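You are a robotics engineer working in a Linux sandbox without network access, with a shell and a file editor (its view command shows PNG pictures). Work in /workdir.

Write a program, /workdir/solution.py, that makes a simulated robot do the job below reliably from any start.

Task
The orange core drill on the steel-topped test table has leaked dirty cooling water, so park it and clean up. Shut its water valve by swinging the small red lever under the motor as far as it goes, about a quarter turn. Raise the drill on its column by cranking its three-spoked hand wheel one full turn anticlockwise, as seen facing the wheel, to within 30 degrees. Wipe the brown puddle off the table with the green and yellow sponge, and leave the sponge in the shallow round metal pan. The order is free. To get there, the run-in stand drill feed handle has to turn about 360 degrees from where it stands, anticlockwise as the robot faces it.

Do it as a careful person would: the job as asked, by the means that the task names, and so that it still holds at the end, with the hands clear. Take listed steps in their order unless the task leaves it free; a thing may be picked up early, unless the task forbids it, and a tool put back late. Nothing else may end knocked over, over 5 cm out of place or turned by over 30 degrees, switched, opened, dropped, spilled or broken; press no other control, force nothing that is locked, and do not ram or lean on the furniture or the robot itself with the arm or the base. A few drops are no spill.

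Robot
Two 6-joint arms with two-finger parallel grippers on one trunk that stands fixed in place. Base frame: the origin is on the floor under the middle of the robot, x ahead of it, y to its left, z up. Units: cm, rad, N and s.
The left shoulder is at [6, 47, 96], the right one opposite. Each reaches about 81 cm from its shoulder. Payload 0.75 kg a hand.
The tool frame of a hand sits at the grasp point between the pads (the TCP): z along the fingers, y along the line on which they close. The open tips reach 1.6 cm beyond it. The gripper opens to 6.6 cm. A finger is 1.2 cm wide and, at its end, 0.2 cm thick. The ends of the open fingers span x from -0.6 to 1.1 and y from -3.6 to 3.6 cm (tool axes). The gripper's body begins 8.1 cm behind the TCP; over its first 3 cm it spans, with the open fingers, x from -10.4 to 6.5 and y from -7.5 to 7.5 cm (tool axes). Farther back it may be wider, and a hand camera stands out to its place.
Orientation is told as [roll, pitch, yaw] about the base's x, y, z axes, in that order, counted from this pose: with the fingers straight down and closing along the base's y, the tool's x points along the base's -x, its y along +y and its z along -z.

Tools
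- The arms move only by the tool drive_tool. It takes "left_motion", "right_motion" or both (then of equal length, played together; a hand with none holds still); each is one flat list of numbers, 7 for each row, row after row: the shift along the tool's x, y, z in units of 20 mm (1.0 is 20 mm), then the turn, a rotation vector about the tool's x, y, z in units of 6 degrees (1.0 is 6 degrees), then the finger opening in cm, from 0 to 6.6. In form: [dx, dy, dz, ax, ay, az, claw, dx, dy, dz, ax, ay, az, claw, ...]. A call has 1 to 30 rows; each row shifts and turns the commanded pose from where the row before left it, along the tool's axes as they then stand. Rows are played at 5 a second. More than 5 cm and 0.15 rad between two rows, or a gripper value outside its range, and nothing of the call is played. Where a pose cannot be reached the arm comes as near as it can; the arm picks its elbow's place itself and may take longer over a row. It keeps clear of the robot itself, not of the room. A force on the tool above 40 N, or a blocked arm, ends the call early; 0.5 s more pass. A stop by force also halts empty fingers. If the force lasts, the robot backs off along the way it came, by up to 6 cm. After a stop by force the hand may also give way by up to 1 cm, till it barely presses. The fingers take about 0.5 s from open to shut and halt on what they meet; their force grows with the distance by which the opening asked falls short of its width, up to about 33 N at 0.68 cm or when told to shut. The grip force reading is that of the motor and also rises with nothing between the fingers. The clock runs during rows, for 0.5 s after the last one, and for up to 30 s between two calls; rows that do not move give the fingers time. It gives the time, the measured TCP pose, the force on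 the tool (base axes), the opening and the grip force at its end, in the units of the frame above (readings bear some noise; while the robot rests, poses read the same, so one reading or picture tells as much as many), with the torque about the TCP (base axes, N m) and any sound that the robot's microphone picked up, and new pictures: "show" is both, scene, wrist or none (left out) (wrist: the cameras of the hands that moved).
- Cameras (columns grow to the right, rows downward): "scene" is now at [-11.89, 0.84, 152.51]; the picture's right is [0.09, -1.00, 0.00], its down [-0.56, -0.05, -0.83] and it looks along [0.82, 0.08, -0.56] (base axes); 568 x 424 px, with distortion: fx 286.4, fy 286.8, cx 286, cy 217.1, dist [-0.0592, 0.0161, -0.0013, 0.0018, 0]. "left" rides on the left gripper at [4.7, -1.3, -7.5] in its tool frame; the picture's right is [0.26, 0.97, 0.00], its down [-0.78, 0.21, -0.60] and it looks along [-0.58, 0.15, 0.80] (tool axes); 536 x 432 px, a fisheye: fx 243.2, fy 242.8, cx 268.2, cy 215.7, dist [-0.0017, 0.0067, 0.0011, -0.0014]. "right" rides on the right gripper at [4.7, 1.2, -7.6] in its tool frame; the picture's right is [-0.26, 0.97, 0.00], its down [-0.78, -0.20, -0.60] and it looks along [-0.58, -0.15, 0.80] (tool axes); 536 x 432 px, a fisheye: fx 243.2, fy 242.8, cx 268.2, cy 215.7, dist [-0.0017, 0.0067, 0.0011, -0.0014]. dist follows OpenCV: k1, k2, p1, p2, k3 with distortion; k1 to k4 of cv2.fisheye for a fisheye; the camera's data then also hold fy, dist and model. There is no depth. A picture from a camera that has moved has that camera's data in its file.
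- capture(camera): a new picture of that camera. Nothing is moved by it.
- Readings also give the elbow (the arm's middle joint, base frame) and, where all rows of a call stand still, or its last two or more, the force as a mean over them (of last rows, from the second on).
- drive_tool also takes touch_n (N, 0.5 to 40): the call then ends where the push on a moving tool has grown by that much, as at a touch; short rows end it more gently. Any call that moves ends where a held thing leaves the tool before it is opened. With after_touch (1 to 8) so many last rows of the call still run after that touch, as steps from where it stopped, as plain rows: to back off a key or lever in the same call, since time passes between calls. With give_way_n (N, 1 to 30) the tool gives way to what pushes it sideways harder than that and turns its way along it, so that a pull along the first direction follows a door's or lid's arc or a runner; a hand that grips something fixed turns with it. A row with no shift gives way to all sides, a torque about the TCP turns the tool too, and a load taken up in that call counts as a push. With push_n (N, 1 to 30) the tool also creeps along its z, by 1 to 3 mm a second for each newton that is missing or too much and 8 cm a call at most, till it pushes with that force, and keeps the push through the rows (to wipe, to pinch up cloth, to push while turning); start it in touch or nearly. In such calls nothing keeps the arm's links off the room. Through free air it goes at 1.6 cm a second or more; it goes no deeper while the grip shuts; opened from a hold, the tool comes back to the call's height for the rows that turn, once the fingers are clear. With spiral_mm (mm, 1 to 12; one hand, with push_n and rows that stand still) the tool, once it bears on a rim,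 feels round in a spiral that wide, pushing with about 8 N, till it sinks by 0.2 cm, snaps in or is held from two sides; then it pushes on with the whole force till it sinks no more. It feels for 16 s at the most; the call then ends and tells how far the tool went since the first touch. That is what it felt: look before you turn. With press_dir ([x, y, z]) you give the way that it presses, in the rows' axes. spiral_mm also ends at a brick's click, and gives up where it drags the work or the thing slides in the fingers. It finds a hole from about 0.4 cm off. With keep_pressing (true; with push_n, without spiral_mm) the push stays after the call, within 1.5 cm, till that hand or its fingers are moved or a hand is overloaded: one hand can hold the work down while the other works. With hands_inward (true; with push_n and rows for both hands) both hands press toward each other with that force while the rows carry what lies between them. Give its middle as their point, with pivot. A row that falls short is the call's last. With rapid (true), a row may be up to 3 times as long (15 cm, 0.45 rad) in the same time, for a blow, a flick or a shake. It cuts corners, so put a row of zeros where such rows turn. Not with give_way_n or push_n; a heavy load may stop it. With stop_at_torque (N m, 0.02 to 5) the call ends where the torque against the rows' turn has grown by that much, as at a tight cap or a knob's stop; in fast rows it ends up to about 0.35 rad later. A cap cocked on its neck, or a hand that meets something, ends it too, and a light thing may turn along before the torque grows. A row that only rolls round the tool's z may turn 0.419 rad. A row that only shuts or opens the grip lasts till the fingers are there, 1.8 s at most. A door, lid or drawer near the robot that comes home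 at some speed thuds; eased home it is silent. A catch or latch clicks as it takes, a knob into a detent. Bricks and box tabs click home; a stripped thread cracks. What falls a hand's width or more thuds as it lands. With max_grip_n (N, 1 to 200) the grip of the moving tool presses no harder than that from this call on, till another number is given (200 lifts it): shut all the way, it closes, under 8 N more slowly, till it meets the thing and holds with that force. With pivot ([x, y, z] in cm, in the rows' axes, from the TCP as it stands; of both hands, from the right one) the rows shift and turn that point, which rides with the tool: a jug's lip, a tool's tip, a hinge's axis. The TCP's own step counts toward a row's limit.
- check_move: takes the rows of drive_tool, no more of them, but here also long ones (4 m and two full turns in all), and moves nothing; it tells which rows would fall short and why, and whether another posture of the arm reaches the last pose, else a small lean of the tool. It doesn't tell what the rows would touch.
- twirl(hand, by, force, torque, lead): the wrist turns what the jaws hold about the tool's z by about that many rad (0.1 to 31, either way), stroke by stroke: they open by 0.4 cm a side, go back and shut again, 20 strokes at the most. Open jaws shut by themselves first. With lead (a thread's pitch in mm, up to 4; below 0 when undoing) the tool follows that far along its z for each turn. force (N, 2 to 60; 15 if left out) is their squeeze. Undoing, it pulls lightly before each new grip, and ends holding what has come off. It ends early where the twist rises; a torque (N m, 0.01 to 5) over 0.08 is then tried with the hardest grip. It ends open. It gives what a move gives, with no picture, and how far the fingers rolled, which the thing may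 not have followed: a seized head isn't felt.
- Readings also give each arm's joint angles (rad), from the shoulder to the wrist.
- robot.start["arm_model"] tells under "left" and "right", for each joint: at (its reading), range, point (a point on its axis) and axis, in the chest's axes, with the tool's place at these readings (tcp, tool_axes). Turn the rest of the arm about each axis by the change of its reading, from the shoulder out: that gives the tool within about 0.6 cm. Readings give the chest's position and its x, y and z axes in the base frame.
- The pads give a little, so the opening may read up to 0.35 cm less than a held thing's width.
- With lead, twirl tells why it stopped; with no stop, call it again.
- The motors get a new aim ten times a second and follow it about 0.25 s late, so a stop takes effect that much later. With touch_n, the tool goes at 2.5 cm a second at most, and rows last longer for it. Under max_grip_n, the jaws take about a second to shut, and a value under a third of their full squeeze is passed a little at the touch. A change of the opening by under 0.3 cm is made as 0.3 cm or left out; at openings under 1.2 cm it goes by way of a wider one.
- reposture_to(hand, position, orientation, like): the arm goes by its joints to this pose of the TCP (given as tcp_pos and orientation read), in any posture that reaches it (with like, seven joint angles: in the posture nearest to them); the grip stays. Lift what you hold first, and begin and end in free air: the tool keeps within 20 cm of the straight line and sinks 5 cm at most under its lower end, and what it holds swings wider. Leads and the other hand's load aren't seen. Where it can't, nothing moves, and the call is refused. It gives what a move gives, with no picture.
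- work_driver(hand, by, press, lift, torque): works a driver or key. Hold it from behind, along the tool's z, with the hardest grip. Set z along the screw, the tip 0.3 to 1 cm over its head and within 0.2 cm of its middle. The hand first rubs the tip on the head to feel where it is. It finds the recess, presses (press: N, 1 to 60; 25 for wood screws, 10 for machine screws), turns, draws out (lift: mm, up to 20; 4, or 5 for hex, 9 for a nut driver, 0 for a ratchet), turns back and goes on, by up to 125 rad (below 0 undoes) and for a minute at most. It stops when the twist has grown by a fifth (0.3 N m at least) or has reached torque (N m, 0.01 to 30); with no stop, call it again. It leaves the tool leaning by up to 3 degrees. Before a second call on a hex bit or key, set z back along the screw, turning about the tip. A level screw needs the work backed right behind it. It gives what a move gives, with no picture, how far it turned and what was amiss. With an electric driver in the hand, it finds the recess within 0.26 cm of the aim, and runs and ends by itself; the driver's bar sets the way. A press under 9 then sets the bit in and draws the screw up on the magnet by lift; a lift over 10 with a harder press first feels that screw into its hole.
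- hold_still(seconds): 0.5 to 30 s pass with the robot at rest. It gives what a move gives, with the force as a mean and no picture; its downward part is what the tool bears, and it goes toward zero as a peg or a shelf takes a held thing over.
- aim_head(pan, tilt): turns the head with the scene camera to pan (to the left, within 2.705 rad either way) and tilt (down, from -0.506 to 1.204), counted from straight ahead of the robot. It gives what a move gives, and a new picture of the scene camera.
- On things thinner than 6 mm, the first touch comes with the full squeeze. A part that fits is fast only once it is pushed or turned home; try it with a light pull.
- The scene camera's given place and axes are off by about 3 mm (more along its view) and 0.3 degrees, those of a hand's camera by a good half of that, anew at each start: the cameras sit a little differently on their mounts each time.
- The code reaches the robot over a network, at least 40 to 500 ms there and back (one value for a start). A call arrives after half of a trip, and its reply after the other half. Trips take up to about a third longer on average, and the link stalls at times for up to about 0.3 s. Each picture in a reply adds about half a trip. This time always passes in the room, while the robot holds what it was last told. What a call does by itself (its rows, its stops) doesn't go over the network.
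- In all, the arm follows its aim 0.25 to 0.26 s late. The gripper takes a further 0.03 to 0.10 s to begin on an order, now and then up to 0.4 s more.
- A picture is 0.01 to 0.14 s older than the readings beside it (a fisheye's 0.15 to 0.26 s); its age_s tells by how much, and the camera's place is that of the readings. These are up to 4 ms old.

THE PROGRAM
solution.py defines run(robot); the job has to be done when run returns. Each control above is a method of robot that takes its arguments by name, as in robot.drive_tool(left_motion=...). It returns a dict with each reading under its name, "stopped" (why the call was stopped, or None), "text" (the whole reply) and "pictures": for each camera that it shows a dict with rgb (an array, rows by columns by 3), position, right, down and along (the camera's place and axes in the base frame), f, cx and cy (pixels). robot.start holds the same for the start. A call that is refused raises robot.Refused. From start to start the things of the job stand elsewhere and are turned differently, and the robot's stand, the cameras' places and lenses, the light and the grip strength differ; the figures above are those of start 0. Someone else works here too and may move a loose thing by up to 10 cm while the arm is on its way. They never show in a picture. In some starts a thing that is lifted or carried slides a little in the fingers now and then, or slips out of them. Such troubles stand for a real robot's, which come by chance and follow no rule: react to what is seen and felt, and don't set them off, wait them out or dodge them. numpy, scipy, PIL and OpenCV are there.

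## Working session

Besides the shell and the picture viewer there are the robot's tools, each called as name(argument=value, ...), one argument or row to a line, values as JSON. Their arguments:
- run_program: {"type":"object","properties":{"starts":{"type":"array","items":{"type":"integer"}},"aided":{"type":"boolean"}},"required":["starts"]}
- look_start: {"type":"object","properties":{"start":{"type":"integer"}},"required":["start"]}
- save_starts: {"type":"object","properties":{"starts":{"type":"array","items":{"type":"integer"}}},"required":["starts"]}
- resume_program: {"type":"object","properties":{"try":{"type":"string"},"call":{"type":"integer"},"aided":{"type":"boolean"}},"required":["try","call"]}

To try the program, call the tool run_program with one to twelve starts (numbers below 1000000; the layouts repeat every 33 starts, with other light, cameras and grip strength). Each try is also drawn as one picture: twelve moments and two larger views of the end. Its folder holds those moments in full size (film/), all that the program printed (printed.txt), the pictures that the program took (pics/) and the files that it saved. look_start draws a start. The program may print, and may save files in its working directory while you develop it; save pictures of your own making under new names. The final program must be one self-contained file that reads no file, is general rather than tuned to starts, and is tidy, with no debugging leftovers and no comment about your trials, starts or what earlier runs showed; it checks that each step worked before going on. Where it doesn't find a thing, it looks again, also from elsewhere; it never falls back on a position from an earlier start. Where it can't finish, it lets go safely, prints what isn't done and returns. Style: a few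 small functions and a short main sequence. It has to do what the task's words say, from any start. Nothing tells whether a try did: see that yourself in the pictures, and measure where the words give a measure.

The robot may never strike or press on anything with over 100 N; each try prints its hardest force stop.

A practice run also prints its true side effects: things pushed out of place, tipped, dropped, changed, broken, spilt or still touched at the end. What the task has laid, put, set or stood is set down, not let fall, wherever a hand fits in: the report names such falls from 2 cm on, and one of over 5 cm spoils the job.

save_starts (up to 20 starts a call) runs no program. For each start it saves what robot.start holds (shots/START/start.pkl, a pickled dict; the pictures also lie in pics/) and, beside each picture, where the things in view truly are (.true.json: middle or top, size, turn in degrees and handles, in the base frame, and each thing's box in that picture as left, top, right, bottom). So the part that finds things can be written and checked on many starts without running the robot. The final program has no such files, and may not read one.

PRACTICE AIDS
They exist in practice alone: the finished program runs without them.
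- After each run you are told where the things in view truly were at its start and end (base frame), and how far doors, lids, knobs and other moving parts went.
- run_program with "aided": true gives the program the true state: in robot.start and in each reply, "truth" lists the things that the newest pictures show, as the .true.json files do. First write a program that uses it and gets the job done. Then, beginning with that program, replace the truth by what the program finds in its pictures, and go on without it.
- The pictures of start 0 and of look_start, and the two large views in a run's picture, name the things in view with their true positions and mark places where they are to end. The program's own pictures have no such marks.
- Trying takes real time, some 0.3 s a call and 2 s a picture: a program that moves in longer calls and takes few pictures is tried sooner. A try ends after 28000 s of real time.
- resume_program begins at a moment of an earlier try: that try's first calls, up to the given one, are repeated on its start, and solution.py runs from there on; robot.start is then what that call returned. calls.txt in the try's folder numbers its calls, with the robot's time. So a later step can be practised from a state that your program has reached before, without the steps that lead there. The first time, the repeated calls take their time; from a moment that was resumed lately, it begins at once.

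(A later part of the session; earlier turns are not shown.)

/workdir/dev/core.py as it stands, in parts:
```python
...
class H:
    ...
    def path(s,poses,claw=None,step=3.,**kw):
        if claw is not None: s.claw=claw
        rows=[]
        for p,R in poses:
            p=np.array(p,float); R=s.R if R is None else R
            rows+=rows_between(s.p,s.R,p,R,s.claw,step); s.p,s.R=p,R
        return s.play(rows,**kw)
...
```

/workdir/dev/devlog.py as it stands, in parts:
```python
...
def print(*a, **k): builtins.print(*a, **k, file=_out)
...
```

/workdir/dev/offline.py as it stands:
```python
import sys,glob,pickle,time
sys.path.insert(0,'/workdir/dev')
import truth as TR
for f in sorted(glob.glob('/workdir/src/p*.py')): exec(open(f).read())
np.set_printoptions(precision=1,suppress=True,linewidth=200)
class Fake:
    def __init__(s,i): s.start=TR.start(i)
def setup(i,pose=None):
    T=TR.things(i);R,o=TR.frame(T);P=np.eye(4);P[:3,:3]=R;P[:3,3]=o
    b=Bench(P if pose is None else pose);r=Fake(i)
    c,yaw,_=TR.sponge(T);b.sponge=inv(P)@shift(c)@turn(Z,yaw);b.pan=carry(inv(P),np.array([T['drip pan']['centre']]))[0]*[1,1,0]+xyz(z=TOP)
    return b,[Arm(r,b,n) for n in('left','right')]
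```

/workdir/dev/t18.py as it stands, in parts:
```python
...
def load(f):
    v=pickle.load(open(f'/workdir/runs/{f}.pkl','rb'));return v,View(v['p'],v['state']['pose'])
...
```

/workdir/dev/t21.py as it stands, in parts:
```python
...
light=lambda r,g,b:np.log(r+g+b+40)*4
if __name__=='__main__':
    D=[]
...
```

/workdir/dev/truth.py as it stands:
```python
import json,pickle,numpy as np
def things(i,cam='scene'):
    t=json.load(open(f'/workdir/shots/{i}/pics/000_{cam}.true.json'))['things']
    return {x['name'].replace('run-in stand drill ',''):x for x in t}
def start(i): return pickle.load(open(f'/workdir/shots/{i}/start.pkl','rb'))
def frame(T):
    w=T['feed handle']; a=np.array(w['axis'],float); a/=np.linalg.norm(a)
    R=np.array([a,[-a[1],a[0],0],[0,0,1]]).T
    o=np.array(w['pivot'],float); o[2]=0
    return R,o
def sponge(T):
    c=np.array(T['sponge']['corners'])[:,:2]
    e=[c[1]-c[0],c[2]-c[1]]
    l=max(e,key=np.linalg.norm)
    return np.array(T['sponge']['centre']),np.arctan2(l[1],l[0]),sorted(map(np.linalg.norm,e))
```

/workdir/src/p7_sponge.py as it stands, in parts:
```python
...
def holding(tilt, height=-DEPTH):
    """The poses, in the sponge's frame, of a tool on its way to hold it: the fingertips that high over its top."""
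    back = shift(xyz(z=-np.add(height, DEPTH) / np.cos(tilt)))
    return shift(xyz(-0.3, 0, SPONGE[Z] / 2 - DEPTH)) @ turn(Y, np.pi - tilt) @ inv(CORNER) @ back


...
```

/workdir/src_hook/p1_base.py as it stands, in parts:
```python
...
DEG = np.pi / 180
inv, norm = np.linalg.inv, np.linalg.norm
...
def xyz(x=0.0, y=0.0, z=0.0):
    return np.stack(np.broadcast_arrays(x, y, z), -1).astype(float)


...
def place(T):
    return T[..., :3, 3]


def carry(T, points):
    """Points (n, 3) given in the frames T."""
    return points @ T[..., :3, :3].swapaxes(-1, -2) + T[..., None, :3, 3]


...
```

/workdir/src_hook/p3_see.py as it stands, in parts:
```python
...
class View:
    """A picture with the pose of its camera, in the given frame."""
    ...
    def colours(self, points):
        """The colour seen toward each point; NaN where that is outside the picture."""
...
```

```bash
cd /workdir; cat > dev/brief.sh <<'E'
#!/bin/bash
# brief.sh run: the log without plain moves
for r in "$@"; do echo "== $r"; grep -E "hold|FAILED|grip [0-9]|stains|pan \[|moved \[[^,]*$|nudge \[|STOP|step \[" runs/$r/log.txt | cut -c1-150; done
E
chmod +x dev/brief.sh; cat runs/027_start6/log.txt | cut -c1-170; grep -h "tips" runs/027_start{9,13,20,28,5}/log.txt | awk -F'[][,]' '$4<2.2' | cut -c1-100
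```

```text
      view 1 scene scene_view<lookouts<survey<clean_up sp [-10.8  52.1  73.6] 79
   sponge 9.28 x 6.54 scale 1.00 [-10.9  52.1  75.2] yaw 80
   pan [-22.9  52.8  72. ] match 0.49 rival 0.19
      view 2 scene scene_view<is_dirty<clean_up sp [-10.8  52.1  73.6] 79
   stains [(2749, array([-15.,  40.]))]
   hold 0.3893037625463111 [180.  20.]
  5.3 r travel<approach<ta n15 [-11.2  48.7  82.7] lag [-0.3  0.3  0.3] F [ -7 -16   2] op 6.6 [ 22  41  76   6  45 -17] sp [-10.8  52.1  73.6] 79 
      view 3 right hand_view<approach<take<use_sponge<clean_up sp [-10.8  52.1  73.6] 79
   sponge 8.73 x 6.04 scale 1.07 [-11.   51.2  75.2] yaw 85
   step [ 0.  -0.3 -0.9] 5.506673642588493
   fit 1.00
  7.0 r move<take<use_spon n4 [-11.4  50.3  81. ] lag [-0.3  0.3  0.1] F [ -7 -19   2] op 6.6 [ 24  45  70   0  47 -17] sp [-10.8  52.1  73.6] 79 
  7.7 r move<take<use_spon n1 [-11.6  50.1  80.3] lag [-0.2  0.2  0. ] F [ -8 -19   3] op 6.6 [ 24  46  69   1  48 -17] sp [-10.8  52.1  73.6] 79 
  9.1 r sink<take<use_spon n4 [-11.4  50.3  78.7] lag [-0.2  0.4  0.1] F [ -7 -17   4] op 6.6 [ 24  49  68   0  47 -17] sp [-10.8  52.1  73.6] 79 
      view 4 right hand_view<sink<take<use_sponge<clean_up sp [-10.8  52.1  73.6] 79
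   fit 0.96
   tips [-2.18, -0.0, 3.3] moved [0.13, 0.06, 0.27] turned [ 0.8 -0.8 -0.1]
 10.3 r sink<take<use_spon n2 [-11.3  50.9  77.8] lag [-0.2  0.4  0.3] F [ -5 -17   4] op 6.6 [ 24  50  67   1  46 -17] sp [-10.8  52.1  73.6] 79 
      view 5 right hand_view<sink<take<use_sponge<clean_up sp [-10.8  52.1  73.6] 79
   fit 0.95
   tips [-1.58, -0.01, 2.48] moved [0.05, 0.02, -0.04] turned [ 0.1 -0.2  0.2]
 11.4 r sink<take<use_spon n2 [-11.2  51.1  77.4] lag [-0.3  0.4  0.1] F [ -6 -18   5] op 6.6 [ 24  51  66   1  46 -17] sp [-10.8  52.1  73.6] 79 
      view 6 right hand_view<sink<take<use_sponge<clean_up sp [-10.8  52.1  73.6] 79
   fit 0.96
   tips [-1.3, -0.06, 2.08] moved [-0.04, 0.01, 0.03] turned [-0.2  0.  -0.1]
 12.4 r sink<take<use_spon n1 [-11.2  51.2  77.4] lag [-0.3  0.3 -0. ] F [-4 -8  5] op 6.6 [ 24  51  66   1  46 -17] sp [-10.8  52.1  73.6] 79 
      view 7 right hand_view<sink<take<use_sponge<clean_up sp [-10.8  52.1  73.6] 79
   fit 0.96
   tips [-1.17, -0.04, 2.07] moved [-0.02, -0.03, 0.01] turned [-0.  -0.1  0.1]
 13.9 r sink<take<use_spon n4 [-11.3  51.6  75.7] lag [-0.1  0.3 -0.1] F [ -6 -17   6] op 6.6 [ 24  54  64   1  45 -17] sp [-10.8  52.1  73.7] 80 
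      view 8 right hand_view<sink<take<use_sponge<clean_up sp [-10.8  52.1  73.7] 80
   fit 0.88
   tips [-0.99, 0.16, 0.42] moved [0.24, 0.11, 0.0] turned [ 2.1 -0.3  1.2]
 15.2 r take<use_sponge<cl n3 [-10.9  52.1  74.1] lag [-0.2  0.2  0.3] F [ -8 -20   5] op 6.6 [ 24  57  61   0  45 -16] sp [-10.6  52.4  73.6] 81 
 16.7 r grip<take<use_spon n3 [-10.9  52.2  74.2] lag [-0.2  0.1  0.2] F [0 1 0] op 3.5 [ 24  57  61   0  45 -17] sp [-10.5  52.4  73.7] 80 STOP 1 : the held thing left t
   grip 9.2 3.51
 18.5 r move<ferry<wipe    n6 [-10.9  52.1  79. ] lag [0.2 0.4 1.8] F [ 5 12 -7] op 3.5 [ 24  52  61   0  50 -17] sp [-10.7  52.4  78.4] 80 
   grip 8.6 3.49
 20.3 r move<ferry<wipe    n6 [-10.8  50.1  79.2] lag [0.2 0.4 1.5] F [10 23 -6] op 3.5 [ 22  48  68   7  48 -33] sp [-10.4  50.5  78.6] -89 
   grip 8.7 3.49
 22.1 r move<ferry<wipe    n6 [-10.7  48.7  79.4] lag [0.2 0.1 1.3] F [ 9 20 -8] op 3.5 [ 19  46  72  14  48 -51] sp [-10.5  49.1  78.9] -78 
   grip 8.2 3.49
 23.9 r move<ferry<wipe    n6 [-10.8  46.5  79. ] lag [0.2 0.1 1.4] F [ 9 17 -8] op 3.5 [ 17  45  75  19  50 -67] sp [-10.6  47.   78.5] -68 
   grip 8.8 3.49
 25.8 r move<ferry<wipe    n6 [-10.7  44.5  79.2] lag [0.2 0.1 1.3] F [ 6 12 -9] op 3.5 [ 15  44  77  22  54 -82] sp [-10.5  44.9  78.7] -58 
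   grip 8.8 3.49
 27.6 r move<ferry<wipe    n6 [-10.6  42.8  79.5] lag [0.3 0.1 1. ] F [ 1  3 -6] op 3.5 [ 13  43  78  23  58 -95] sp [-10.5  43.2  78.9] -47 
   grip 8.6 3.49
 29.2 r move<wipe<use_spon n5 [-10.3  43.3  75.9] lag [ 0.1 -0.2 -0.7] F [ -8 -13   5] op 3.5 [ 13  48  77  25  54 -98] sp [-10.1  43.8  75.4] -46 
 30.2 r move<wipe<use_spon n2 [-10.5  42.9  74.8] lag [-0.2 -0.6 -1.1] F [0 2 5] op 3.5 [ 13  49  77  25  53 -98] sp [-10.3  43.3  74.2] -47 
 39.7 r wipe<use_sponge<cl n42 [-13.2  45.   74.1] lag [ 0.2 -0.3 -0.9] F [ -9 -15   6] op 3.5 [ 17  50  76  25  52 -95] sp [-13.1  45.4  73.8] -46 
   grip 8.7 3.51
 41.7 r move<ferry<over_pa n7 [-13.2  44.7  79.2] lag [0.4 0.4 1.6] F [-1  0 -9] op 3.5 [ 16  44  76  24  57 -92] sp [-13.2  45.2  78.7] -46 
   grip 8.2 3.49
 43.5 r move<ferry<over_pa n6 [-17.7  49.   80.2] lag [-0.2  0.3 -0.1] F [ -4 -12   0] op 3.5 [ 24  44  75  22  52 -74] sp [-17.6  49.5  79.8] -56 
 44.3 r move<ferry<over_pa n1 [-17.8  49.2  80.4] lag [-0.5 -0.1 -1. ] F [ 0 -3  5] op 3.5 [ 24  44  74  22  52 -74] sp [-17.7  49.8  79.9] -56 
 45.3 r move<ferry<over_pa n2 [-18.   49.   79.5] lag [-0.5 -0.4 -1.1] F [1 1 3] op 3.5 [ 24  45  75  22  52 -74] sp [-17.9  49.5  79. ] -56 
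   grip 8.4 3.49
 47.1 r move<ferry<over_pa n6 [-22.9  52.5  79.4] lag [-0.3  0.2 -0.6] F [ -5 -18   5] op 3.5 [ 31  47  70  18  50 -55] sp [-22.8  53.   79. ] -66 
   grip 8.2 3.49
      view 9 right hand_view<over_pan<use_sponge<clean_up sp [-22.7  53.1  79. ] -66
   pan [-23.1  52.2  71.4] match 0.33 rival 0.20
   moved [-0.1 -0.4 -0. ]
      view 10 scene scene_view<is_dirty<use_sponge<clean_up sp [-22.7  53.1  79. ] -66
   stains []
 48.7 r move<use_sponge<cl n1 [-23.   52.3  79.4] lag [-0.3 -0.  -0.6] F [ -5 -20   2] op 3.5 [ 31  47  70  18  50 -54] sp [-23.   52.9  78.9] -66 
 50.2 r move<use_sponge<cl n5 [-23.   52.3  74.7] lag [-0.4 -0.6 -1.1] F [1 3 6] op 3.5 [ 31  52  71  20  44 -57] sp [-22.8  52.9  74.3] -66 
 51.7 r grip<let_go<clean_ n3 [-23.1  52.2  74.4] lag [-0.4 -0.5 -0.7] F [-3 -9  5] op 6.6 [ 31  52  71  20  44 -57] sp [-23.   52.9  73.9] -63 
 53.5 r move<let_go<clean_ n6 [-22.2  50.5  78.9] lag [0.2 0.2 1.3] F [ 6 18 -8] op 6.6 [ 30  45  76  19  47 -57] sp [-23.2  52.3  73.9] -66 
 57.8 r travel<go_home<loo n17 [-15.   12.4 115.8] lag [-0.4  0.   0.1] F [7 7 8] op 6.6 [ -1 -19  91   1 108  -2] sp [-23.2  52.3  73.9] -66 
      view 11 scene scene_view<lookouts<survey<clean_up sp [-23.2  52.3  73.9] -66
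   sponge 9.31 x 6.80 scale 1.01 [-22.9  52.4  75.2] yaw -66
   pan [-22.9  52.6  72. ] match 0.74 rival 0.24
      view 12 scene scene_view<is_dirty<clean_up sp [-23.2  52.3  73.9] -66
   stains []
   tips [-2.3, -0.03, 1.96] moved [-0.03, -0.03, -0.04] turned [ 0.3 -0.1  0.2]
   tips [-1.07, 0.0, 0.23] moved [0.25, 0.12, 0.13] turned [-0.3 -0.2  1.7]
   tips [-1.85, 0.02, 1.88] moved [0.02, -0.01, 0.01] turned [ 0.1 -0.1  0.1]
   tips [-1.0, -0.03, 0.3] moved [0.08, 0.01, 0.01] turned [ 0.  -0.1  0. ]
   tips [-1.43, 0.06, 2.01] moved [0.0, -0.02, -0.09] turned [ 0.2 -0.1  0. ]
   tips [-0.83, 0.04, 0.34] moved [0.16, 0.0, 0.03] turned [ 0.  -0.3  0. ]
   tips [-2.28, 0.11, 1.95] moved [0.02, -0.04, -0.05] turned [ 0.3  0.1 -0. ]
   tips [-2.19, -0.09, 1.94] moved [0.02, -0.01, 0.0] turned [-0.  -0.   0.1]
   tips [-2.16, -0.06, 1.92] moved [-0.01, 0.02, 0.01] turned [-0.  -0.  -0.1]
   tips [-1.17, -0.0, 0.33] moved [-0.01, -0.02, -0.03] turned [-0.7 -0.2 -0.4]
   tips [-2.38, 0.02, 1.9] moved [-0.01, -0.0, -0.0] turned [-0.  -0.1  0.2]
   tips [-0.99, -0.04, 0.47] moved [-0.01, -0.01, -0.05] turned [ 0.1 -0.2  0. ]
   tips [-2.09, 0.12, 1.9] moved [-0.03, -0.06, -0.0] turned [-0.1 -0.1  0. ]
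   tips [-2.12, 0.03, 1.87] moved [0.01, -0.01, -0.01] turned [ 0.2 -0.1  0. ]
   tips [-1.23, -0.08, 0.44] moved [0.01, -0.09, -0.03] turned [-0.  -0.1 -0.7]
   tips [-2.32, -0.02, 2.02] moved [0.01, -0.03, 0.0] turned [ 0.1 -0.4  0.1]
   tips [-2.08, 0.03, 2.09] moved [-0.02, 0.01, -0.02] turned [-0.  -0.6  0.1]
   tips [-1.05, -0.03, 0.27] moved [-0.04, -0.0, -0.07] turned [-0.1  0.8 -0.2]
   tips [-1.92, -0.04, 1.94] moved [0.01, 0.0, -0.04] turned [ 0.1 -0.2  0.1]
   tips [-1.04, -0.03, 0.31] moved [-0.03, -0.02, -0.06] turned [ 0.  -0.2 -0.1]
   tips [-1.83, -0.18, 1.92] moved [0.03, -0.01, -0.05] turned [-0.3 -0.2  0. ]
   tips [-1.74, -0.04, 1.87] moved [0.0, 0.02, 0.01] turned [ 0.  -0.1 -0. ]
   tips [-1.29, 0.07, 0.5] moved [0.1, 0.24, -0.04] turned [-0.3 -0.3  0.9]
   tips [-1.16, 0.09, 1.91] moved [0.06, 0.03, -0.02] turned [ 0.1 -0.4 -0. ]
   tips [-1.0, 0.05, 1.95] moved [-0.02, -0.02, 0.01] turned [-0.   0.1 -0. ]
   tips [-0.56, -0.04, 0.45] moved [0.03, 0.05, -0.03] turned [-1.3 -0.4 -0.5]
   tips [-1.95, 0.09, 1.95] moved [0.03, -0.07, 0.02] turned [-0.1 -0.2 -0.1]
   tips [-1.74, -0.05, 1.98] moved [-0.0, 0.01, 0.02] turned [0.1 0.1 0.1]
   tips [-1.4, -0.07, 0.2] moved [0.37, -0.01, 0.23] turned [-7.4  0.9 -1. ]
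   tips [-1.99, 0.05, 2.0] moved [0.08, -0.06, -0.03] turned [ 0.3 -0.1 -0. ]
   tips [-1.19, -0.05, 0.35] moved [0.17, -0.11, 0.03] turned [-0.2 -0.4 -0.4]
```

```bash
cd /workdir; dev/brief.sh 027_start5 027_start9 027_start13 | awk '/^   grip/{printf "%s",$0" ";next}1' | sed 's/   grip / g/g' | cut -c1-200
```

```text
== 027_start5
   pan [-22.9  52.8  72. ] match 0.46 rival 0.21
   stains [(2545, array([-15.,  40.])), (258, array([-8., 57.]))]
   hold 0.2912709978373915 [180.  35.]
   nudge [ -1.2   0.  -30. ] worth 0.60 press 0.62
   step [-1.1  0.3 -0.9] -0.4583465704024538
   pan [-22.7  52.8  72. ] match 0.45 rival 0.19
   stains [(2533, array([-15.,  40.])), (287, array([-13.,  55.])), (187, array([-10.,  51.]))]
   hold 0.6430812219335007 [180.  30.]
   step [-0.5  1.5 -1. ] -0.946962396185198
   FAILED a finger caught on the sponge's edge
   pan [-22.7  52.8  72. ] match 0.47 rival 0.19
   stains [(2533, array([-15.,  40.])), (597, array([-10.,  51.]))]
   hold 0.6604976820314791 [180.  30.]
   step [-0.6  1.3 -1. ] -3.8453888763068304e-06
 77.3 l grip<take<use_spon n3 [-11.4  53.7  74.1] lag [ 0.1 -0.1  0.1] F [-5  2  2] op 3.5 [-20  53  71  19  34 -32] sp [-11.6  52.7  73.7] -0 STOP 2 
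 g9.2 3.45  g8.5 3.45  g8.8 3.45  g8.5 3.45  g8.1 3.45  g8.8 3.45  g8.7 3.45  g8.5 3.45  g8.6 3.45  g8.6 3.45    pan [-24.3  49.2  71. ] match 0.32 rival 0.27
   moved [-1.5 -4.3 -0. ]
 g8.6 3.45  g8.3 3.45    pan [-23.7  50.6  72. ] match 0.29 rival 0.28
   moved [0.6 1.4 0. ]
   stains []
   pan [-25.1  53.2  72. ] match 0.70 rival 0.21
   stains []
== 027_start9
   pan [-16.7  53.2  72. ] match 0.45 rival 0.21
   stains [(2541, array([-15.,  40.]))]
   hold -0.72 [ 0. 25.]
   nudge [-2.5 -9.   0. ] worth -0.45 press 0.24
   step [ 0.8  0.2 -1. ] -5.710592238914732
   pan [-16.7  53.2  72. ] match 0.47 rival 0.21
   stains [(2638, array([-15.,  40.]))]
   hold -0.72 [ 0. 25.]
   nudge [-2.5 -3.  45. ] worth -0.20 press 0.18
   step [ 0.2 -0.1 -0.6] -6.009008317196506
   pan [-16.7  53.2  72. ] match 0.46 rival 0.24
   stains [(1992, array([-16.,  39.]))]
   hold 0.108511103437951 [180.  35.]
   nudge [-1.2  0.   0. ] worth 0.20 press 0.36
   step [ 0.1  0.8 -0.8] -8.130080818114758
   pan [-16.7  53.2  72. ] match 0.47 rival 0.22
   stains [(1790, array([-16.,  39.]))]
   hold 0.2501600207088773 [180.  35.]
   step [ 0.3 -0.3 -1.2] -6.449536919976818
 89.8 l grip<take<use_spon n3 [-9.6 42.9 74.3] lag [-0.1 -0.4  0.2] F [-11   6   1] op 3.5 [-26  66  46 -17  38  38] sp [-9.2 42.2 73.7] -48 STOP 2 : 
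 g9.3 3.52  g8.2 3.73  g7.5 3.73  g7.5 3.73  g9.0 3.77  g7.5 3.73  g7.8 3.73  g7.2 3.73  g7.2 3.73    pan [-13.5  49.8  72.6] match 0.28 rival 0.22
   moved [ 2.8 -3.4  0. ]
 g7.2 3.73  g7.7 3.73    pan [-9.7 45.8 71.6] match 0.34 rival 0.19
   moved [ 3.8 -4.   0. ]
 g7.7 3.73  g7.8 3.73  g7.7 3.73  g7.6 3.73    pan [-4.9 44.4 72.1] match 0.36 rival 0.21
   moved [ 4.8 -1.4  0. ]
 g7.6 3.73  g7.6 3.73  g7.3 3.73    FAILED the pan was not found
   pan [-16.5  54.4  72. ] match 0.47 rival 0.16
   stains []
   hold 0.555139339155571 [180.  30.]
   step [ 0.9  0.2 -1.5] -6.3402091352823735
155.8 l grip<take<use_spon n3 [-19.3  36.6  74.3] lag [-0.2  0.1 -0.9] F [ 5 -5  0] op 3.7 [-40  56  65   6  30   1] sp [-19.3  36.   73.7] -40 STOP 2
 g8.2 3.73  g7.6 3.73  g7.5 3.73  g8.9 3.77  g7.2 3.73  g7.4 3.73  g7.3 3.73  g7.6 3.73    pan [-16.5  54.4  71.5] match 0.29 rival 0.21
   moved [-0.8 -0.5  0. ]
   stains []
   pan [-17.5  55.2  72. ] match 0.87 rival 0.17
   stains []
== 027_start13
   pan [-22.7  52.8  72. ] match 0.43 rival 0.18
   stains [(2546, array([-15.,  40.]))]
   hold 0.46627455030741227 [180.  20.]
   step [-1.5  0.1 -0.9] -1.655484772906292
 15.8 l grip<take<use_spon n3 [-9.  52.6 74.5] lag [ 0.  -0.2 -0. ] F [-6  1  1] op 3.7 [-14  55  65 -16  49  54] sp [-8.7 52.6 73.7] -58 STOP 3 : the
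 g8.2 3.74  g7.4 3.74  g7.6 3.74  g7.4 3.74  g7.8 3.74  g8.5 3.76  g7.4 3.74  g7.1 3.74  g7.2 3.74  g7.1 3.74    pan [-22.5  53.2  70.8] match 0.31 rival 0.26
   moved [ 1.7  0.4 -0. ]
   stains []
   pan [-22.5  53.2  72. ] match 0.57 rival 0.23
   stains []
   hold 0.3938523190327381 [ 0. 15.]
   FAILED the sponge is no longer where it was
   pan [-22.5  53.2  72. ] match 0.57 rival 0.23
   stains []
   hold 0.3893156063546901 [ 0. 15.]
   FAILED the sponge is no longer where it was
   pan [-22.5  53.2  72. ] match 0.57 rival 0.22
   stains []
   hold 0.38045625541516975 [ 0. 15.]
   FAILED the sponge is no longer where it was
   pan [-22.5  53.2  72. ] match 0.57 rival 0.23
   stains []
   hold 0.3836247954045053 [ 0. 15.]
   FAILED the sponge is no longer where it was
   pan [-22.5  53.2  72. ] match 0.56 rival 0.22
   stains []
   hold 0.3878722889628161 [ 0. 15.]
   FAILED the sponge is no longer where it was
   pan [-22.5  53.2  72. ] match 0.57 rival 0.22
   stains []
   hold 0.39271724869873487 [ 0. 15.]
   FAILED the sponge is no longer where it was
   pan [-22.5  53.2  72. ] match 0.56 rival 0.22
   stains []
   hold 0.3943147263940695 [ 0. 15.]
   FAILED the sponge is no longer where it was
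   pan [-22.5  53.2  72. ] match 0.57 rival 0.22
   stains []
   hold 0.38878914063267594 [ 0. 15.]
   FAILED the sponge is no longer where it was
```

```bash
cd /workdir; dev/brief.sh 027_start20 027_start28 | awk '/^   grip/{printf "g%s ",$2;next}1' | cut -c1-200
```

```text
== 027_start20
   pan [-22.7  52.8  72. ] match 0.55 rival 0.21
   stains [(2696, array([-15.,  40.])), (67, array([-13.,  50.])), (41, array([-5., 50.]))]
   hold -0.30957741869814726 [180.  35.]
   nudge [ -2.5   3.  -15. ] worth 0.22 press 0.23
   step [-0.3  0.1 -0.1] 3.641817791975226e-06
   pan [-22.9  52.6  72. ] match 0.52 rival 0.22
   stains [(2757, array([-15.,  40.]))]
   hold 0.302594225594465 [180.  35.]
   step [-0.1 -0.   0. ] 1.157328546666282
 47.3 l grip<take<use_spon n3 [-9.6 54.7 75.1] lag [ 0.2 -0.2  0. ] F [-11   2   1] op 3.7 [-14  59  61  -2  25   4] sp [-9.1 54.3 73.7] -17 STOP 3 : 
g7.8 g7.7 g7.3 g7.1 g7.2 g7.7 g7.9 g7.2 g7.1 g7.1 g7.7    pan [-5.7 54.2 72. ] match 0.28 rival 0.20
   moved [17.8  1.5 -0. ]
g7.7 g6.5 g7.1 g7.1    pan [-2.5 53.2 73.5] match 0.25 rival 0.18
   pan [-22.9  52.6  72. ] match 0.61 rival 0.25
   moved [-17.8  -1.5   0. ]
g7.1 g7.4 g7.5 g7.4    pan [-20.3  49.2  73. ] match 0.28 rival 0.23
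   moved [ 3.2 -3.5  0. ]
g7.4 g7.3 g6.9 g7.0    FAILED the pan was not found
   pan [-22.7  52.8  72. ] match 0.60 rival 0.21
   stains []
   hold 0.4099512340785357 [180.  35.]
   step [ 0.2 -0.4 -0.1] 0.643743019890377
139.9 l grip<take<use_spon n3 [-19.6  35.6  75.3] lag [-0.5  0.1 -1.1] F [0 0 0] op 3.7 [-34  56  67   6  23  -7] sp [-19.3  35.3  73.7] -32 STOP 3 : 
g9.5 g7.7 g7.7 g8.1 g8.0 g7.6 g7.7 g8.0    pan [-6.3 28.  72.9] match 0.27 rival 0.23
   moved [ 16.5 -24.6   0. ]
g8.0 g7.2 g7.9 g7.0 g7.0 g7.0    pan [-9.5 35.2 72.9] match 0.28 rival 0.20
   moved [-3.2  7.2  0. ]
g7.0 g7.0    pan [-9.5 35.2 72.9] match 0.31 rival 0.20
   moved [0. 0. 0.]
   stains []
175.3 l grip<let_go<clean_ n3 [-12.7  38.1  81.4] lag [-0.6  0.1 -2.3] F [-23   9   1] op 6.6 [-22  69  28 -25  56  47] sp [-13.5  38.3  73.6] -59 STO
   pan [-22.7  52.8  72. ] match 0.60 rival 0.18
   stains [(283, array([-12.,  34.])), (246, array([-12.,  44.]))]
   hold -0.3144823701382877 [180.  35.]
   nudge [-2.5  3.  15. ] worth 0.33 press 0.37
   step [-0.9 -0.1 -0.1] -0.5115506198659764
   pan [-22.7  52.8  72. ] match 0.65 rival 0.19
   stains []
   hold 0.3983372746124164 [180.  35.]
   step [ 0.5 -0.2 -0.1] 1.0492083399192717e-05
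226.9 l grip<take<use_spon n3 [-15.8  41.9  75.1] lag [-0.3  0.  -0.6] F [ 7 -3 -1] op 3.8 [-23  58  63 -24  28  39] sp [-15.6  41.4  73.7] -43 STOP 3
g8.1 g7.1 g7.4 g7.2 g8.4 g7.8 g7.1 g7.3 g7.7    pan [-4.3 54.  71.5] match 0.26 rival 0.21
   moved [18.4  1.2 -0. ]
g7.7 g7.2 g7.1 g6.7 266.5 l move<ferry<over_pa n5 [-5.5 53.8 79.6] lag [ 0.7  0.3 -0.4] F [11 -2  1] op 3.8 [-13  69  30  -6  48  11] sp [-5.9 53.5 77.9] -28 STOP 5 : F a
g7.4    pan [-1.5 53.8 73. ] match 0.32 rival 0.17
   moved [ 2.8 -0.2  0. ]
   stains []
   pan [-22.7  52.6  72. ] match 0.54 rival 0.19
   stains [(232, array([-5., 49.]))]
   hold 0.07753794544082368 [180.  35.]
   step [-0.6 -0.2 -0. ] -6.55482702524437e-07
   FAILED the sponge does not lie as expected
   pan [-22.7  52.6  72. ] match 0.53 rival 0.20
   stains [(40, array([-4., 49.]))]
   hold 0.0974316334514972 [180.  35.]
   step [-0.5 -0.1 -0. ] 0.9315178625183514
318.5 l grip<take<use_spon n3 [-8.2 51.5 75.2] lag [-0.7  0.1 -1.6] F [-19   6   3] op 3.5 [-18  66  45  10  36 -16] sp [-7.7 51.3 73.7] -9 STOP 2 : t
g7.7 g7.6 g7.2 g7.5 g7.5    pan [-23.7  52.2  71.9] match 0.37 rival 0.18
   moved [-0.3 -0.3 -0. ]
   stains []
   pan [-22.7  52.6  72. ] match 0.71 rival 0.21
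   stains []
== 027_start28
   pan [-23.5  53.6  72. ] match 0.21 rival 0.18
   pan [-24.9  52.6  72. ] match 0.37 rival 0.14
   stains [(2583, array([-15.,  40.]))]
   hold 0.3381256258976474 [ 0. 35.]
   nudge [ 0.  0. 15.] worth 0.64 press 1.00
   step [-0.2 -1.   0.1] 4.279458301900841
   pan [-11.3  59.8  72. ] match 0.22 rival 0.20
   pan [-24.9  52.6  72. ] match 0.37 rival 0.13
   stains [(2599, array([-15.,  40.]))]
   hold 0.7419732184153497 [ 0. 30.]
   step [-0.3 -1.   0.1] 2.1832315455597877
 54.7 l grip<take<use_spon n3 [-9.1 55.3 75. ] lag [-0.2  0.2 -0.2] F [1 1 1] op 3.5 [ 73  33 116 -37  51 140] sp [-9.2 55.5 73.7] -86 STOP 1 : the he
g8.2 g7.0 g7.2 g7.2 g7.4 g7.0 g7.2 g7.8 g7.2 g7.2 g7.2 g7.2 g7.2 g7.2 g7.2 g7.4 g7.4 g7.4 g7.4 g7.4 g7.4 g7.4 g7.4 g7.4 g7.4 g7.4    pan [-7.5 54.6 71.4] match 0.21 rival 0.18
   pan [-19.5  57.   72. ] match 0.20 rival 0.19
g7.4 g7.4 g7.4 g7.4 g7.4 g7.4 g7.4 g7.4    FAILED the pan was not found
   pan [-18.5  48.8  72. ] match 0.26 rival 0.21
   stains [(2618, array([-15.,  40.])), (313, array([-6., 43.]))]
   hold -0.3048189540072456 [180.  20.]
   nudge [ -1.2  -6.  -45. ] worth 0.56 press 0.52
   step [-0.8 -0.5  0. ] -2.0373292722954273
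   pan [-6.9 38.6 72. ] match 0.21 rival 0.20
   pan [-24.9  52.4  72. ] match 0.37 rival 0.13
   stains [(2011, array([-15.,  39.]))]
   hold -0.1276007280831929 [180.  15.]
   nudge [ -1.2   0.  -30. ] worth 0.61 press 0.73
   step [-0.9 -0.3 -0.1] 3.1798606459389895
   pan [-22.9  53.4  72. ] match 0.20 rival 0.19
   pan [-24.9  52.6  72. ] match 0.38 rival 0.16
   stains [(1520, array([-16.,  39.])), (272, array([-7., 46.]))]
   hold 0.6998996019693102 [ 0. 30.]
   step [-0.6 -1.1  0.1] 1.9414806221131686
179.8 l grip<take<use_spon n3 [-8.7 39.5 75. ] lag [-0.   0.1 -0.8] F [ 0 -1  2] op 3.5 [ 46  26 132 -72  28 129] sp [-8.7 39.3 73.7] -65 STOP 2 : the
g8.7 g8.0 g7.5 g7.8 g7.9 g8.3 g7.8 g7.8 g7.8 g7.8 g7.8 g7.8 g7.8 g7.8 g8.2 g7.2 g7.2 g7.2 g7.2 g7.2 g7.2 g7.2 g7.2 g7.2 g7.2    pan [-3.3 31.4 71.4] match 0.25 rival 0.23
   moved [ 22.2 -20.3  -0. ]
g7.2 g7.7 g7.7    pan [-3.5 32.4 72.9] match 0.25 rival 0.20
   pan [-11.3  40.4  72. ] match 0.22 rival 0.17
g7.7 g7.7 g7.7 g7.7 g7.7 g7.7 g7.7 g7.7 g7.7    FAILED the pan was not found
   pan [-22.9  53.4  72. ] match 0.20 rival 0.16
   pan [-24.9  52.6  72. ] match 0.37 rival 0.16
   stains [(1894, array([-15.,  40.])), (417, array([-7., 30.]))]
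   hold 0.16830957675669375 [180.  15.]
   step [-1.  -0.6 -0.1] 4.308678497772863
257.0 l grip<take<use_spon n3 [-8.6 33.  74.7] lag [-0.1 -0.1 -0.9] F [-3  2  0] op 3.5 [ 21  26 125   3  17  -5] sp [-8.6 33.1 73.7] -25 STOP 2 : the
g7.8 g7.8 g7.7 g8.2 g7.4 g7.8 g7.9 g8.0 g7.8 g8.1 g7.5 g8.4 g7.5 g7.6 g7.8 g6.7 g6.9 g7.3 g7.6 g7.6 g8.0 g8.0 g8.0 g8.0 g8.0    pan [-23.3  51.4  72.7] match 0.27 rival 0.20
   moved [ 2.5 -0.7  0. ]
   stains []
   pan [-18.5  57.   72. ] match 0.41 rival 0.14
```

```bash
cd /workdir; grep -h "view.*over_pan" runs/027_start{5,6,9,13,20,28}/log.txt | awk '{printf "%s %s|",$2,$3}'; echo; for s in 5 6 9 13 20 28; do echo -n "027_start$s:"; grep -h "view.*hand_view<over_pan" runs/027_start$s/log.txt | head -1 | awk '{print $2}'; done > /tmp/v.txt; python3 - <<'E'
import pickle,numpy as np
from PIL import Image
ims=[]
for l in open('/tmp/v.txt'):
    r,k=l.strip().split(':');ims.append(pickle.load(open(f'/workdir/runs/{r}/view_{int(k):03d}.pkl','rb'))['p']['rgb'])
Image.fromarray(np.vstack([np.hstack(ims[:3]),np.hstack(ims[3:])])).save('/workdir/pics/m.png')
E
```

```text
19 left|20 left|9 right|17 left|18 left|19 left|27 left|8 left|13 left|14 left|15 scene|16 left|24 left|25 left|26 left|39 left|40 left|56 left|13 left|14 scene|31 left|32 left|33 scene|43 left|
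```

View /workdir/pics/m.png

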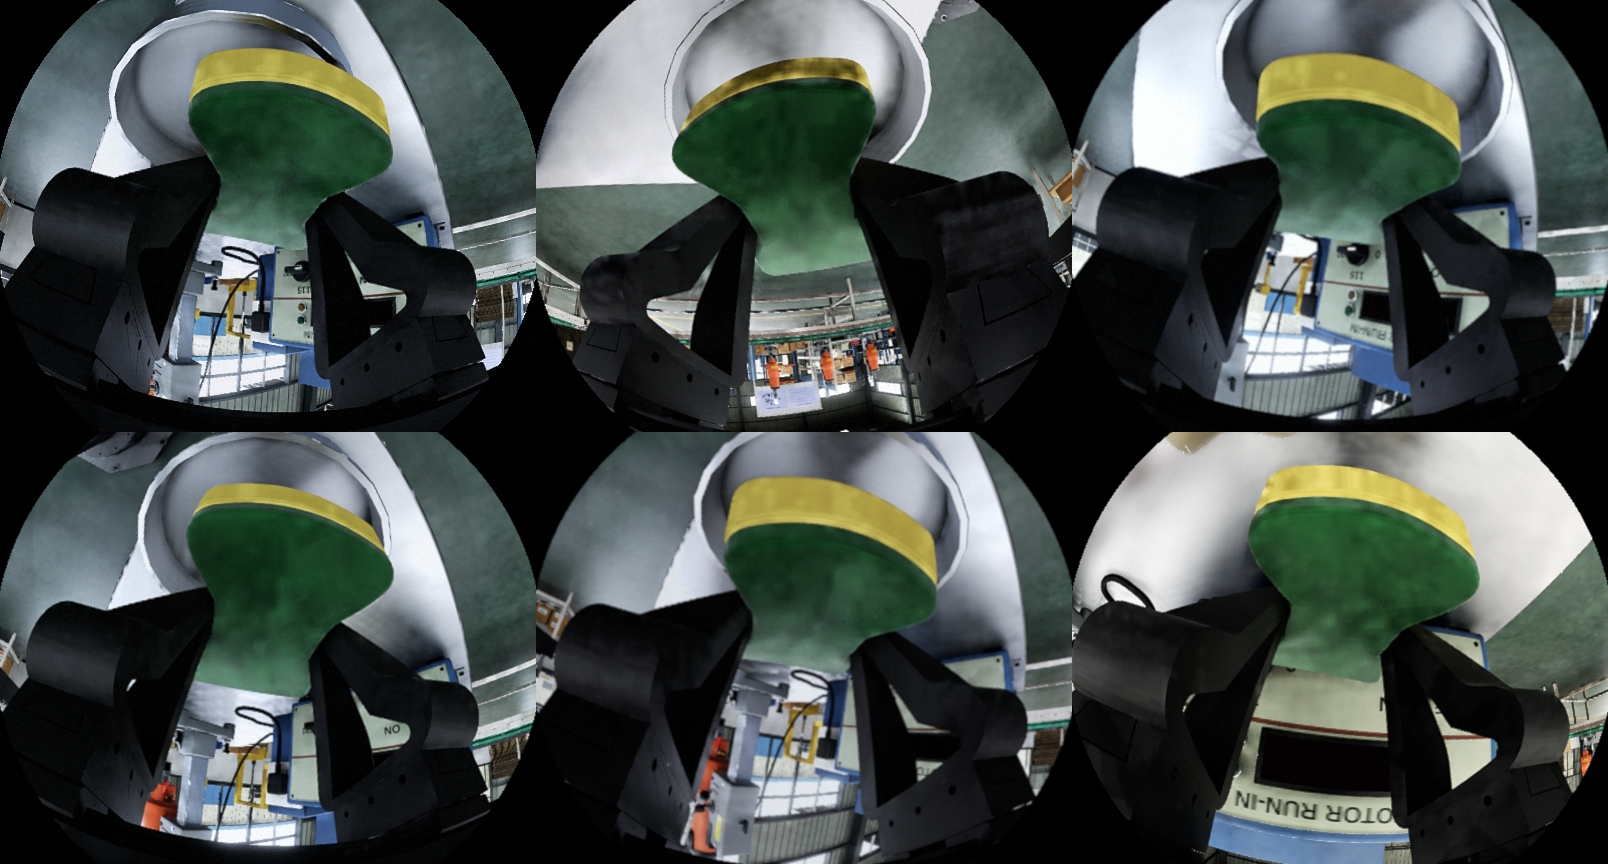

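```bash
cd /workdir; cat > dev/t25.py <<'E'
import sys;sys.path.insert(0,'/workdir/dev')
from offline import *
from PIL import Image
def views(pat='over_pan',runs='02[37]*'):
    for f in sorted(glob.glob(f'/workdir/runs/{runs}/view_*.pkl')):
        v=pickle.load(open(f,'rb'))
        if pat in v['who']:
            st=v['state'];fish=v['p']['model']=='fisheye'
            m=v.get('mount');view=View(v['p'],st['pose'],(np.eye(4) if m is None else m) if fish else st['mount'])
            t=v['truth'].get('drip pan');t=None if t is None else carry(inv(st['pose']),np.array([t['centre']]))[0]
            yield f[14:-4],v,view,t
if __name__=='__main__':
    ims=[]
    for name,v,view,t in views():
        if v['p']['model']!='fisheye' or t is None or norm(place(v['pose'])[:2]-t[:2])>6: continue
        P=xyz(*np.meshgrid(t[0]+np.arange(11,-11,-.07),t[1]+np.arange(11,-11,-.07),indexing='ij'),75)
        im=np.uint8(np.nan_to_num(view.colours(P)));cv2.circle(im,(157,157),100,(255,0,0),1);cv2.putText(im,name,(2,12),0,.45,(255,255,0));ims.append(im)
    while len(ims)%5: ims.append(ims[0]*0)
    Image.fromarray(np.vstack([np.hstack(ims[k:k+5]) for k in range(0,len(ims),5)])).save('/workdir/pics/m.png')
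E
python3 dev/t25.py
```

```text
(no output)
```

View /workdir/pics/m.png

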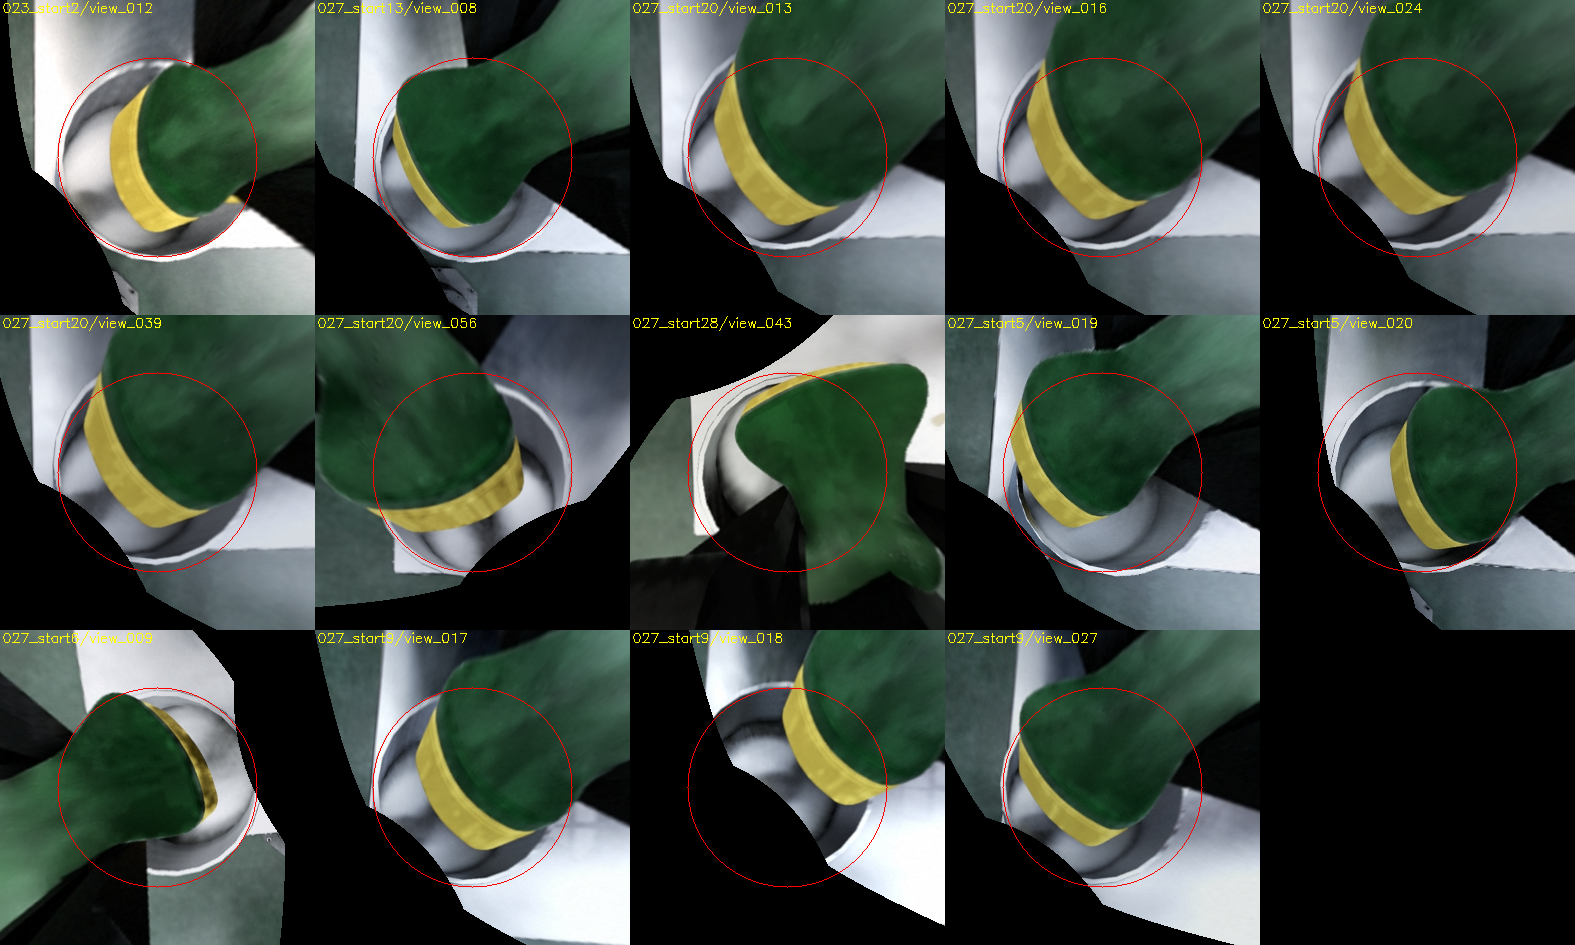

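```bash
cd /workdir; cat > dev/t26.py <<'E'
import sys;sys.path.insert(0,'/workdir/dev')
from offline import *
for d in sorted(glob.glob('/workdir/runs/'+sys.argv[1])):
    L=pickle.load(open(d+'/log.pkl','rb'));prev=None
    def sp(e):
        t=e['r']['truth'];t=t['things'] if isinstance(t,dict) else t
        T={x['name']:x for x in t}
        return [carry(inv(e['bench']),np.array([T[n]['centre']]))[0] if n in T else np.full(3,np.nan) for n in('sponge','drip pan')]
    pan=None
    for k,e in enumerate(L):
        if np.isfinite(sp(e)[1]).all(): pan=sp(e)[1]
        if e['who'].startswith('grip<take'):
            seen=place(e['state']['sponge']);local=carry(inv(e['pose']),seen[None])[0];g=e;done=False
            # the sponge's place in the tool, as the arm reckons it, and the error
            tilt=np.arccos(-e['pose'][2,2]);inhand=inv(holding(tilt));err=place(e['pose']@inhand)-seen
            print(d[14:],'seen-true',(seen-sp(L[k-3])[0])[:2],'pan seen-true',(e['state']['pan']-pan)[:2] if pan is not None else '','err',err)
        if 'ferry<over_pan' in e['who'] and not done and norm((place(e['pose'])-e['state']['pan'])[:2])<2.5:
            done=True;print('     true-predicted',sp(e)[0]-(place(e['pose']@inhand)-err),'  with no error term',sp(e)[0]-place(e['pose']@inhand),'dq',((e['q']-g['q'])/DEG).round())
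E
python3 dev/t26.py '027*'
```

```text
027_start13 seen-true [1.2 0.1] pan seen-true [1.  0.8] err [-1.5 -0.2 -0.1]
     true-predicted [-1.  -0.2 -0. ]   with no error term [0.5 0.  0. ] dq [ -4. -29.  47. -12. -20.  11.]
027_start20 seen-true [0.7 0.2] pan seen-true [0.6 0.6] err [-0.6  0.1  0.6]
     true-predicted [-0.9 -0.3 -0.3]   with no error term [-0.3 -0.4 -0.8] dq [  4. -23.  35. -50.  10.  86.]
027_start20 seen-true [0.2 0.4] pan seen-true [0.8 0.8] err [ 0.1 -0.5  0.7]
     true-predicted [-0.2 -0.8 -0.1]   with no error term [-0.4 -0.4 -0.8] dq [ 24. -18.  26. -57.  13.  95.]
027_start20 seen-true [0.3 0.3] pan seen-true [0.8 0.8] err [ 0.1 -0.1  0.6]
     true-predicted [-0.1 -0.5 -0.1]   with no error term [-0.2 -0.4 -0.7] dq [ 13. -20.  30. -26.   7.  49.]
027_start20 seen-true [0.7 0.3] pan seen-true [0.8 0.6] err [-0.7 -0.1  0.7]
     true-predicted [-0.3 -0.1  0.2]   with no error term [ 0.4 -0.  -0.5] dq [-11. -29.  50.  42.  -2. -73.]
027_start28 seen-true [0.6 0.4] pan seen-true [-1.4  0.5] err [-0.3 -1.   0.5]
027_start28 seen-true [0.7 0.6] pan seen-true [-1.4  0.5] err [-0.6 -0.8  0.4]
027_start28 seen-true [0.7 0.6] pan seen-true [-1.4  0.5] err [-0.8 -0.5  0.2]
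027_start5 seen-true [0.5 0.5] pan seen-true [0.9 0.9] err [ 0.1  0.6 -0.4]
     true-predicted [ 0.1  1.5 -0.7]   with no error term [ 0.1  0.9 -0.3] dq [  9. -21.  33. -66.  -3. 119.]
027_start6 seen-true [-0.1 -0.1] pan seen-true [0.3 0.3] err [ 0.   0.  -0.4]
     true-predicted [0.1 0.5 0.2]   with no error term [0.1 0.5 0.6] dq [  7. -10.   9.  17.   4. -38.]
027_start9 seen-true [-0.2  0.3] pan seen-true [0.4 0.5] err [ 0.4 -0.1 -0.2]
     true-predicted [ 0.5 -0.2 -0.3]   with no error term [ 0.1 -0.2 -0.1] dq [ 11. -25.  41. -30.  -5.  43.]
027_start9 seen-true [-0.5  0.2] pan seen-true [0.2 0.6] err [ 1.   0.3 -0.2]
     true-predicted [ 0.9  0.4 -0.3]   with no error term [-0.1  0.1 -0.1] dq [ 23. -15.  22. -40.   0.  59.]
```

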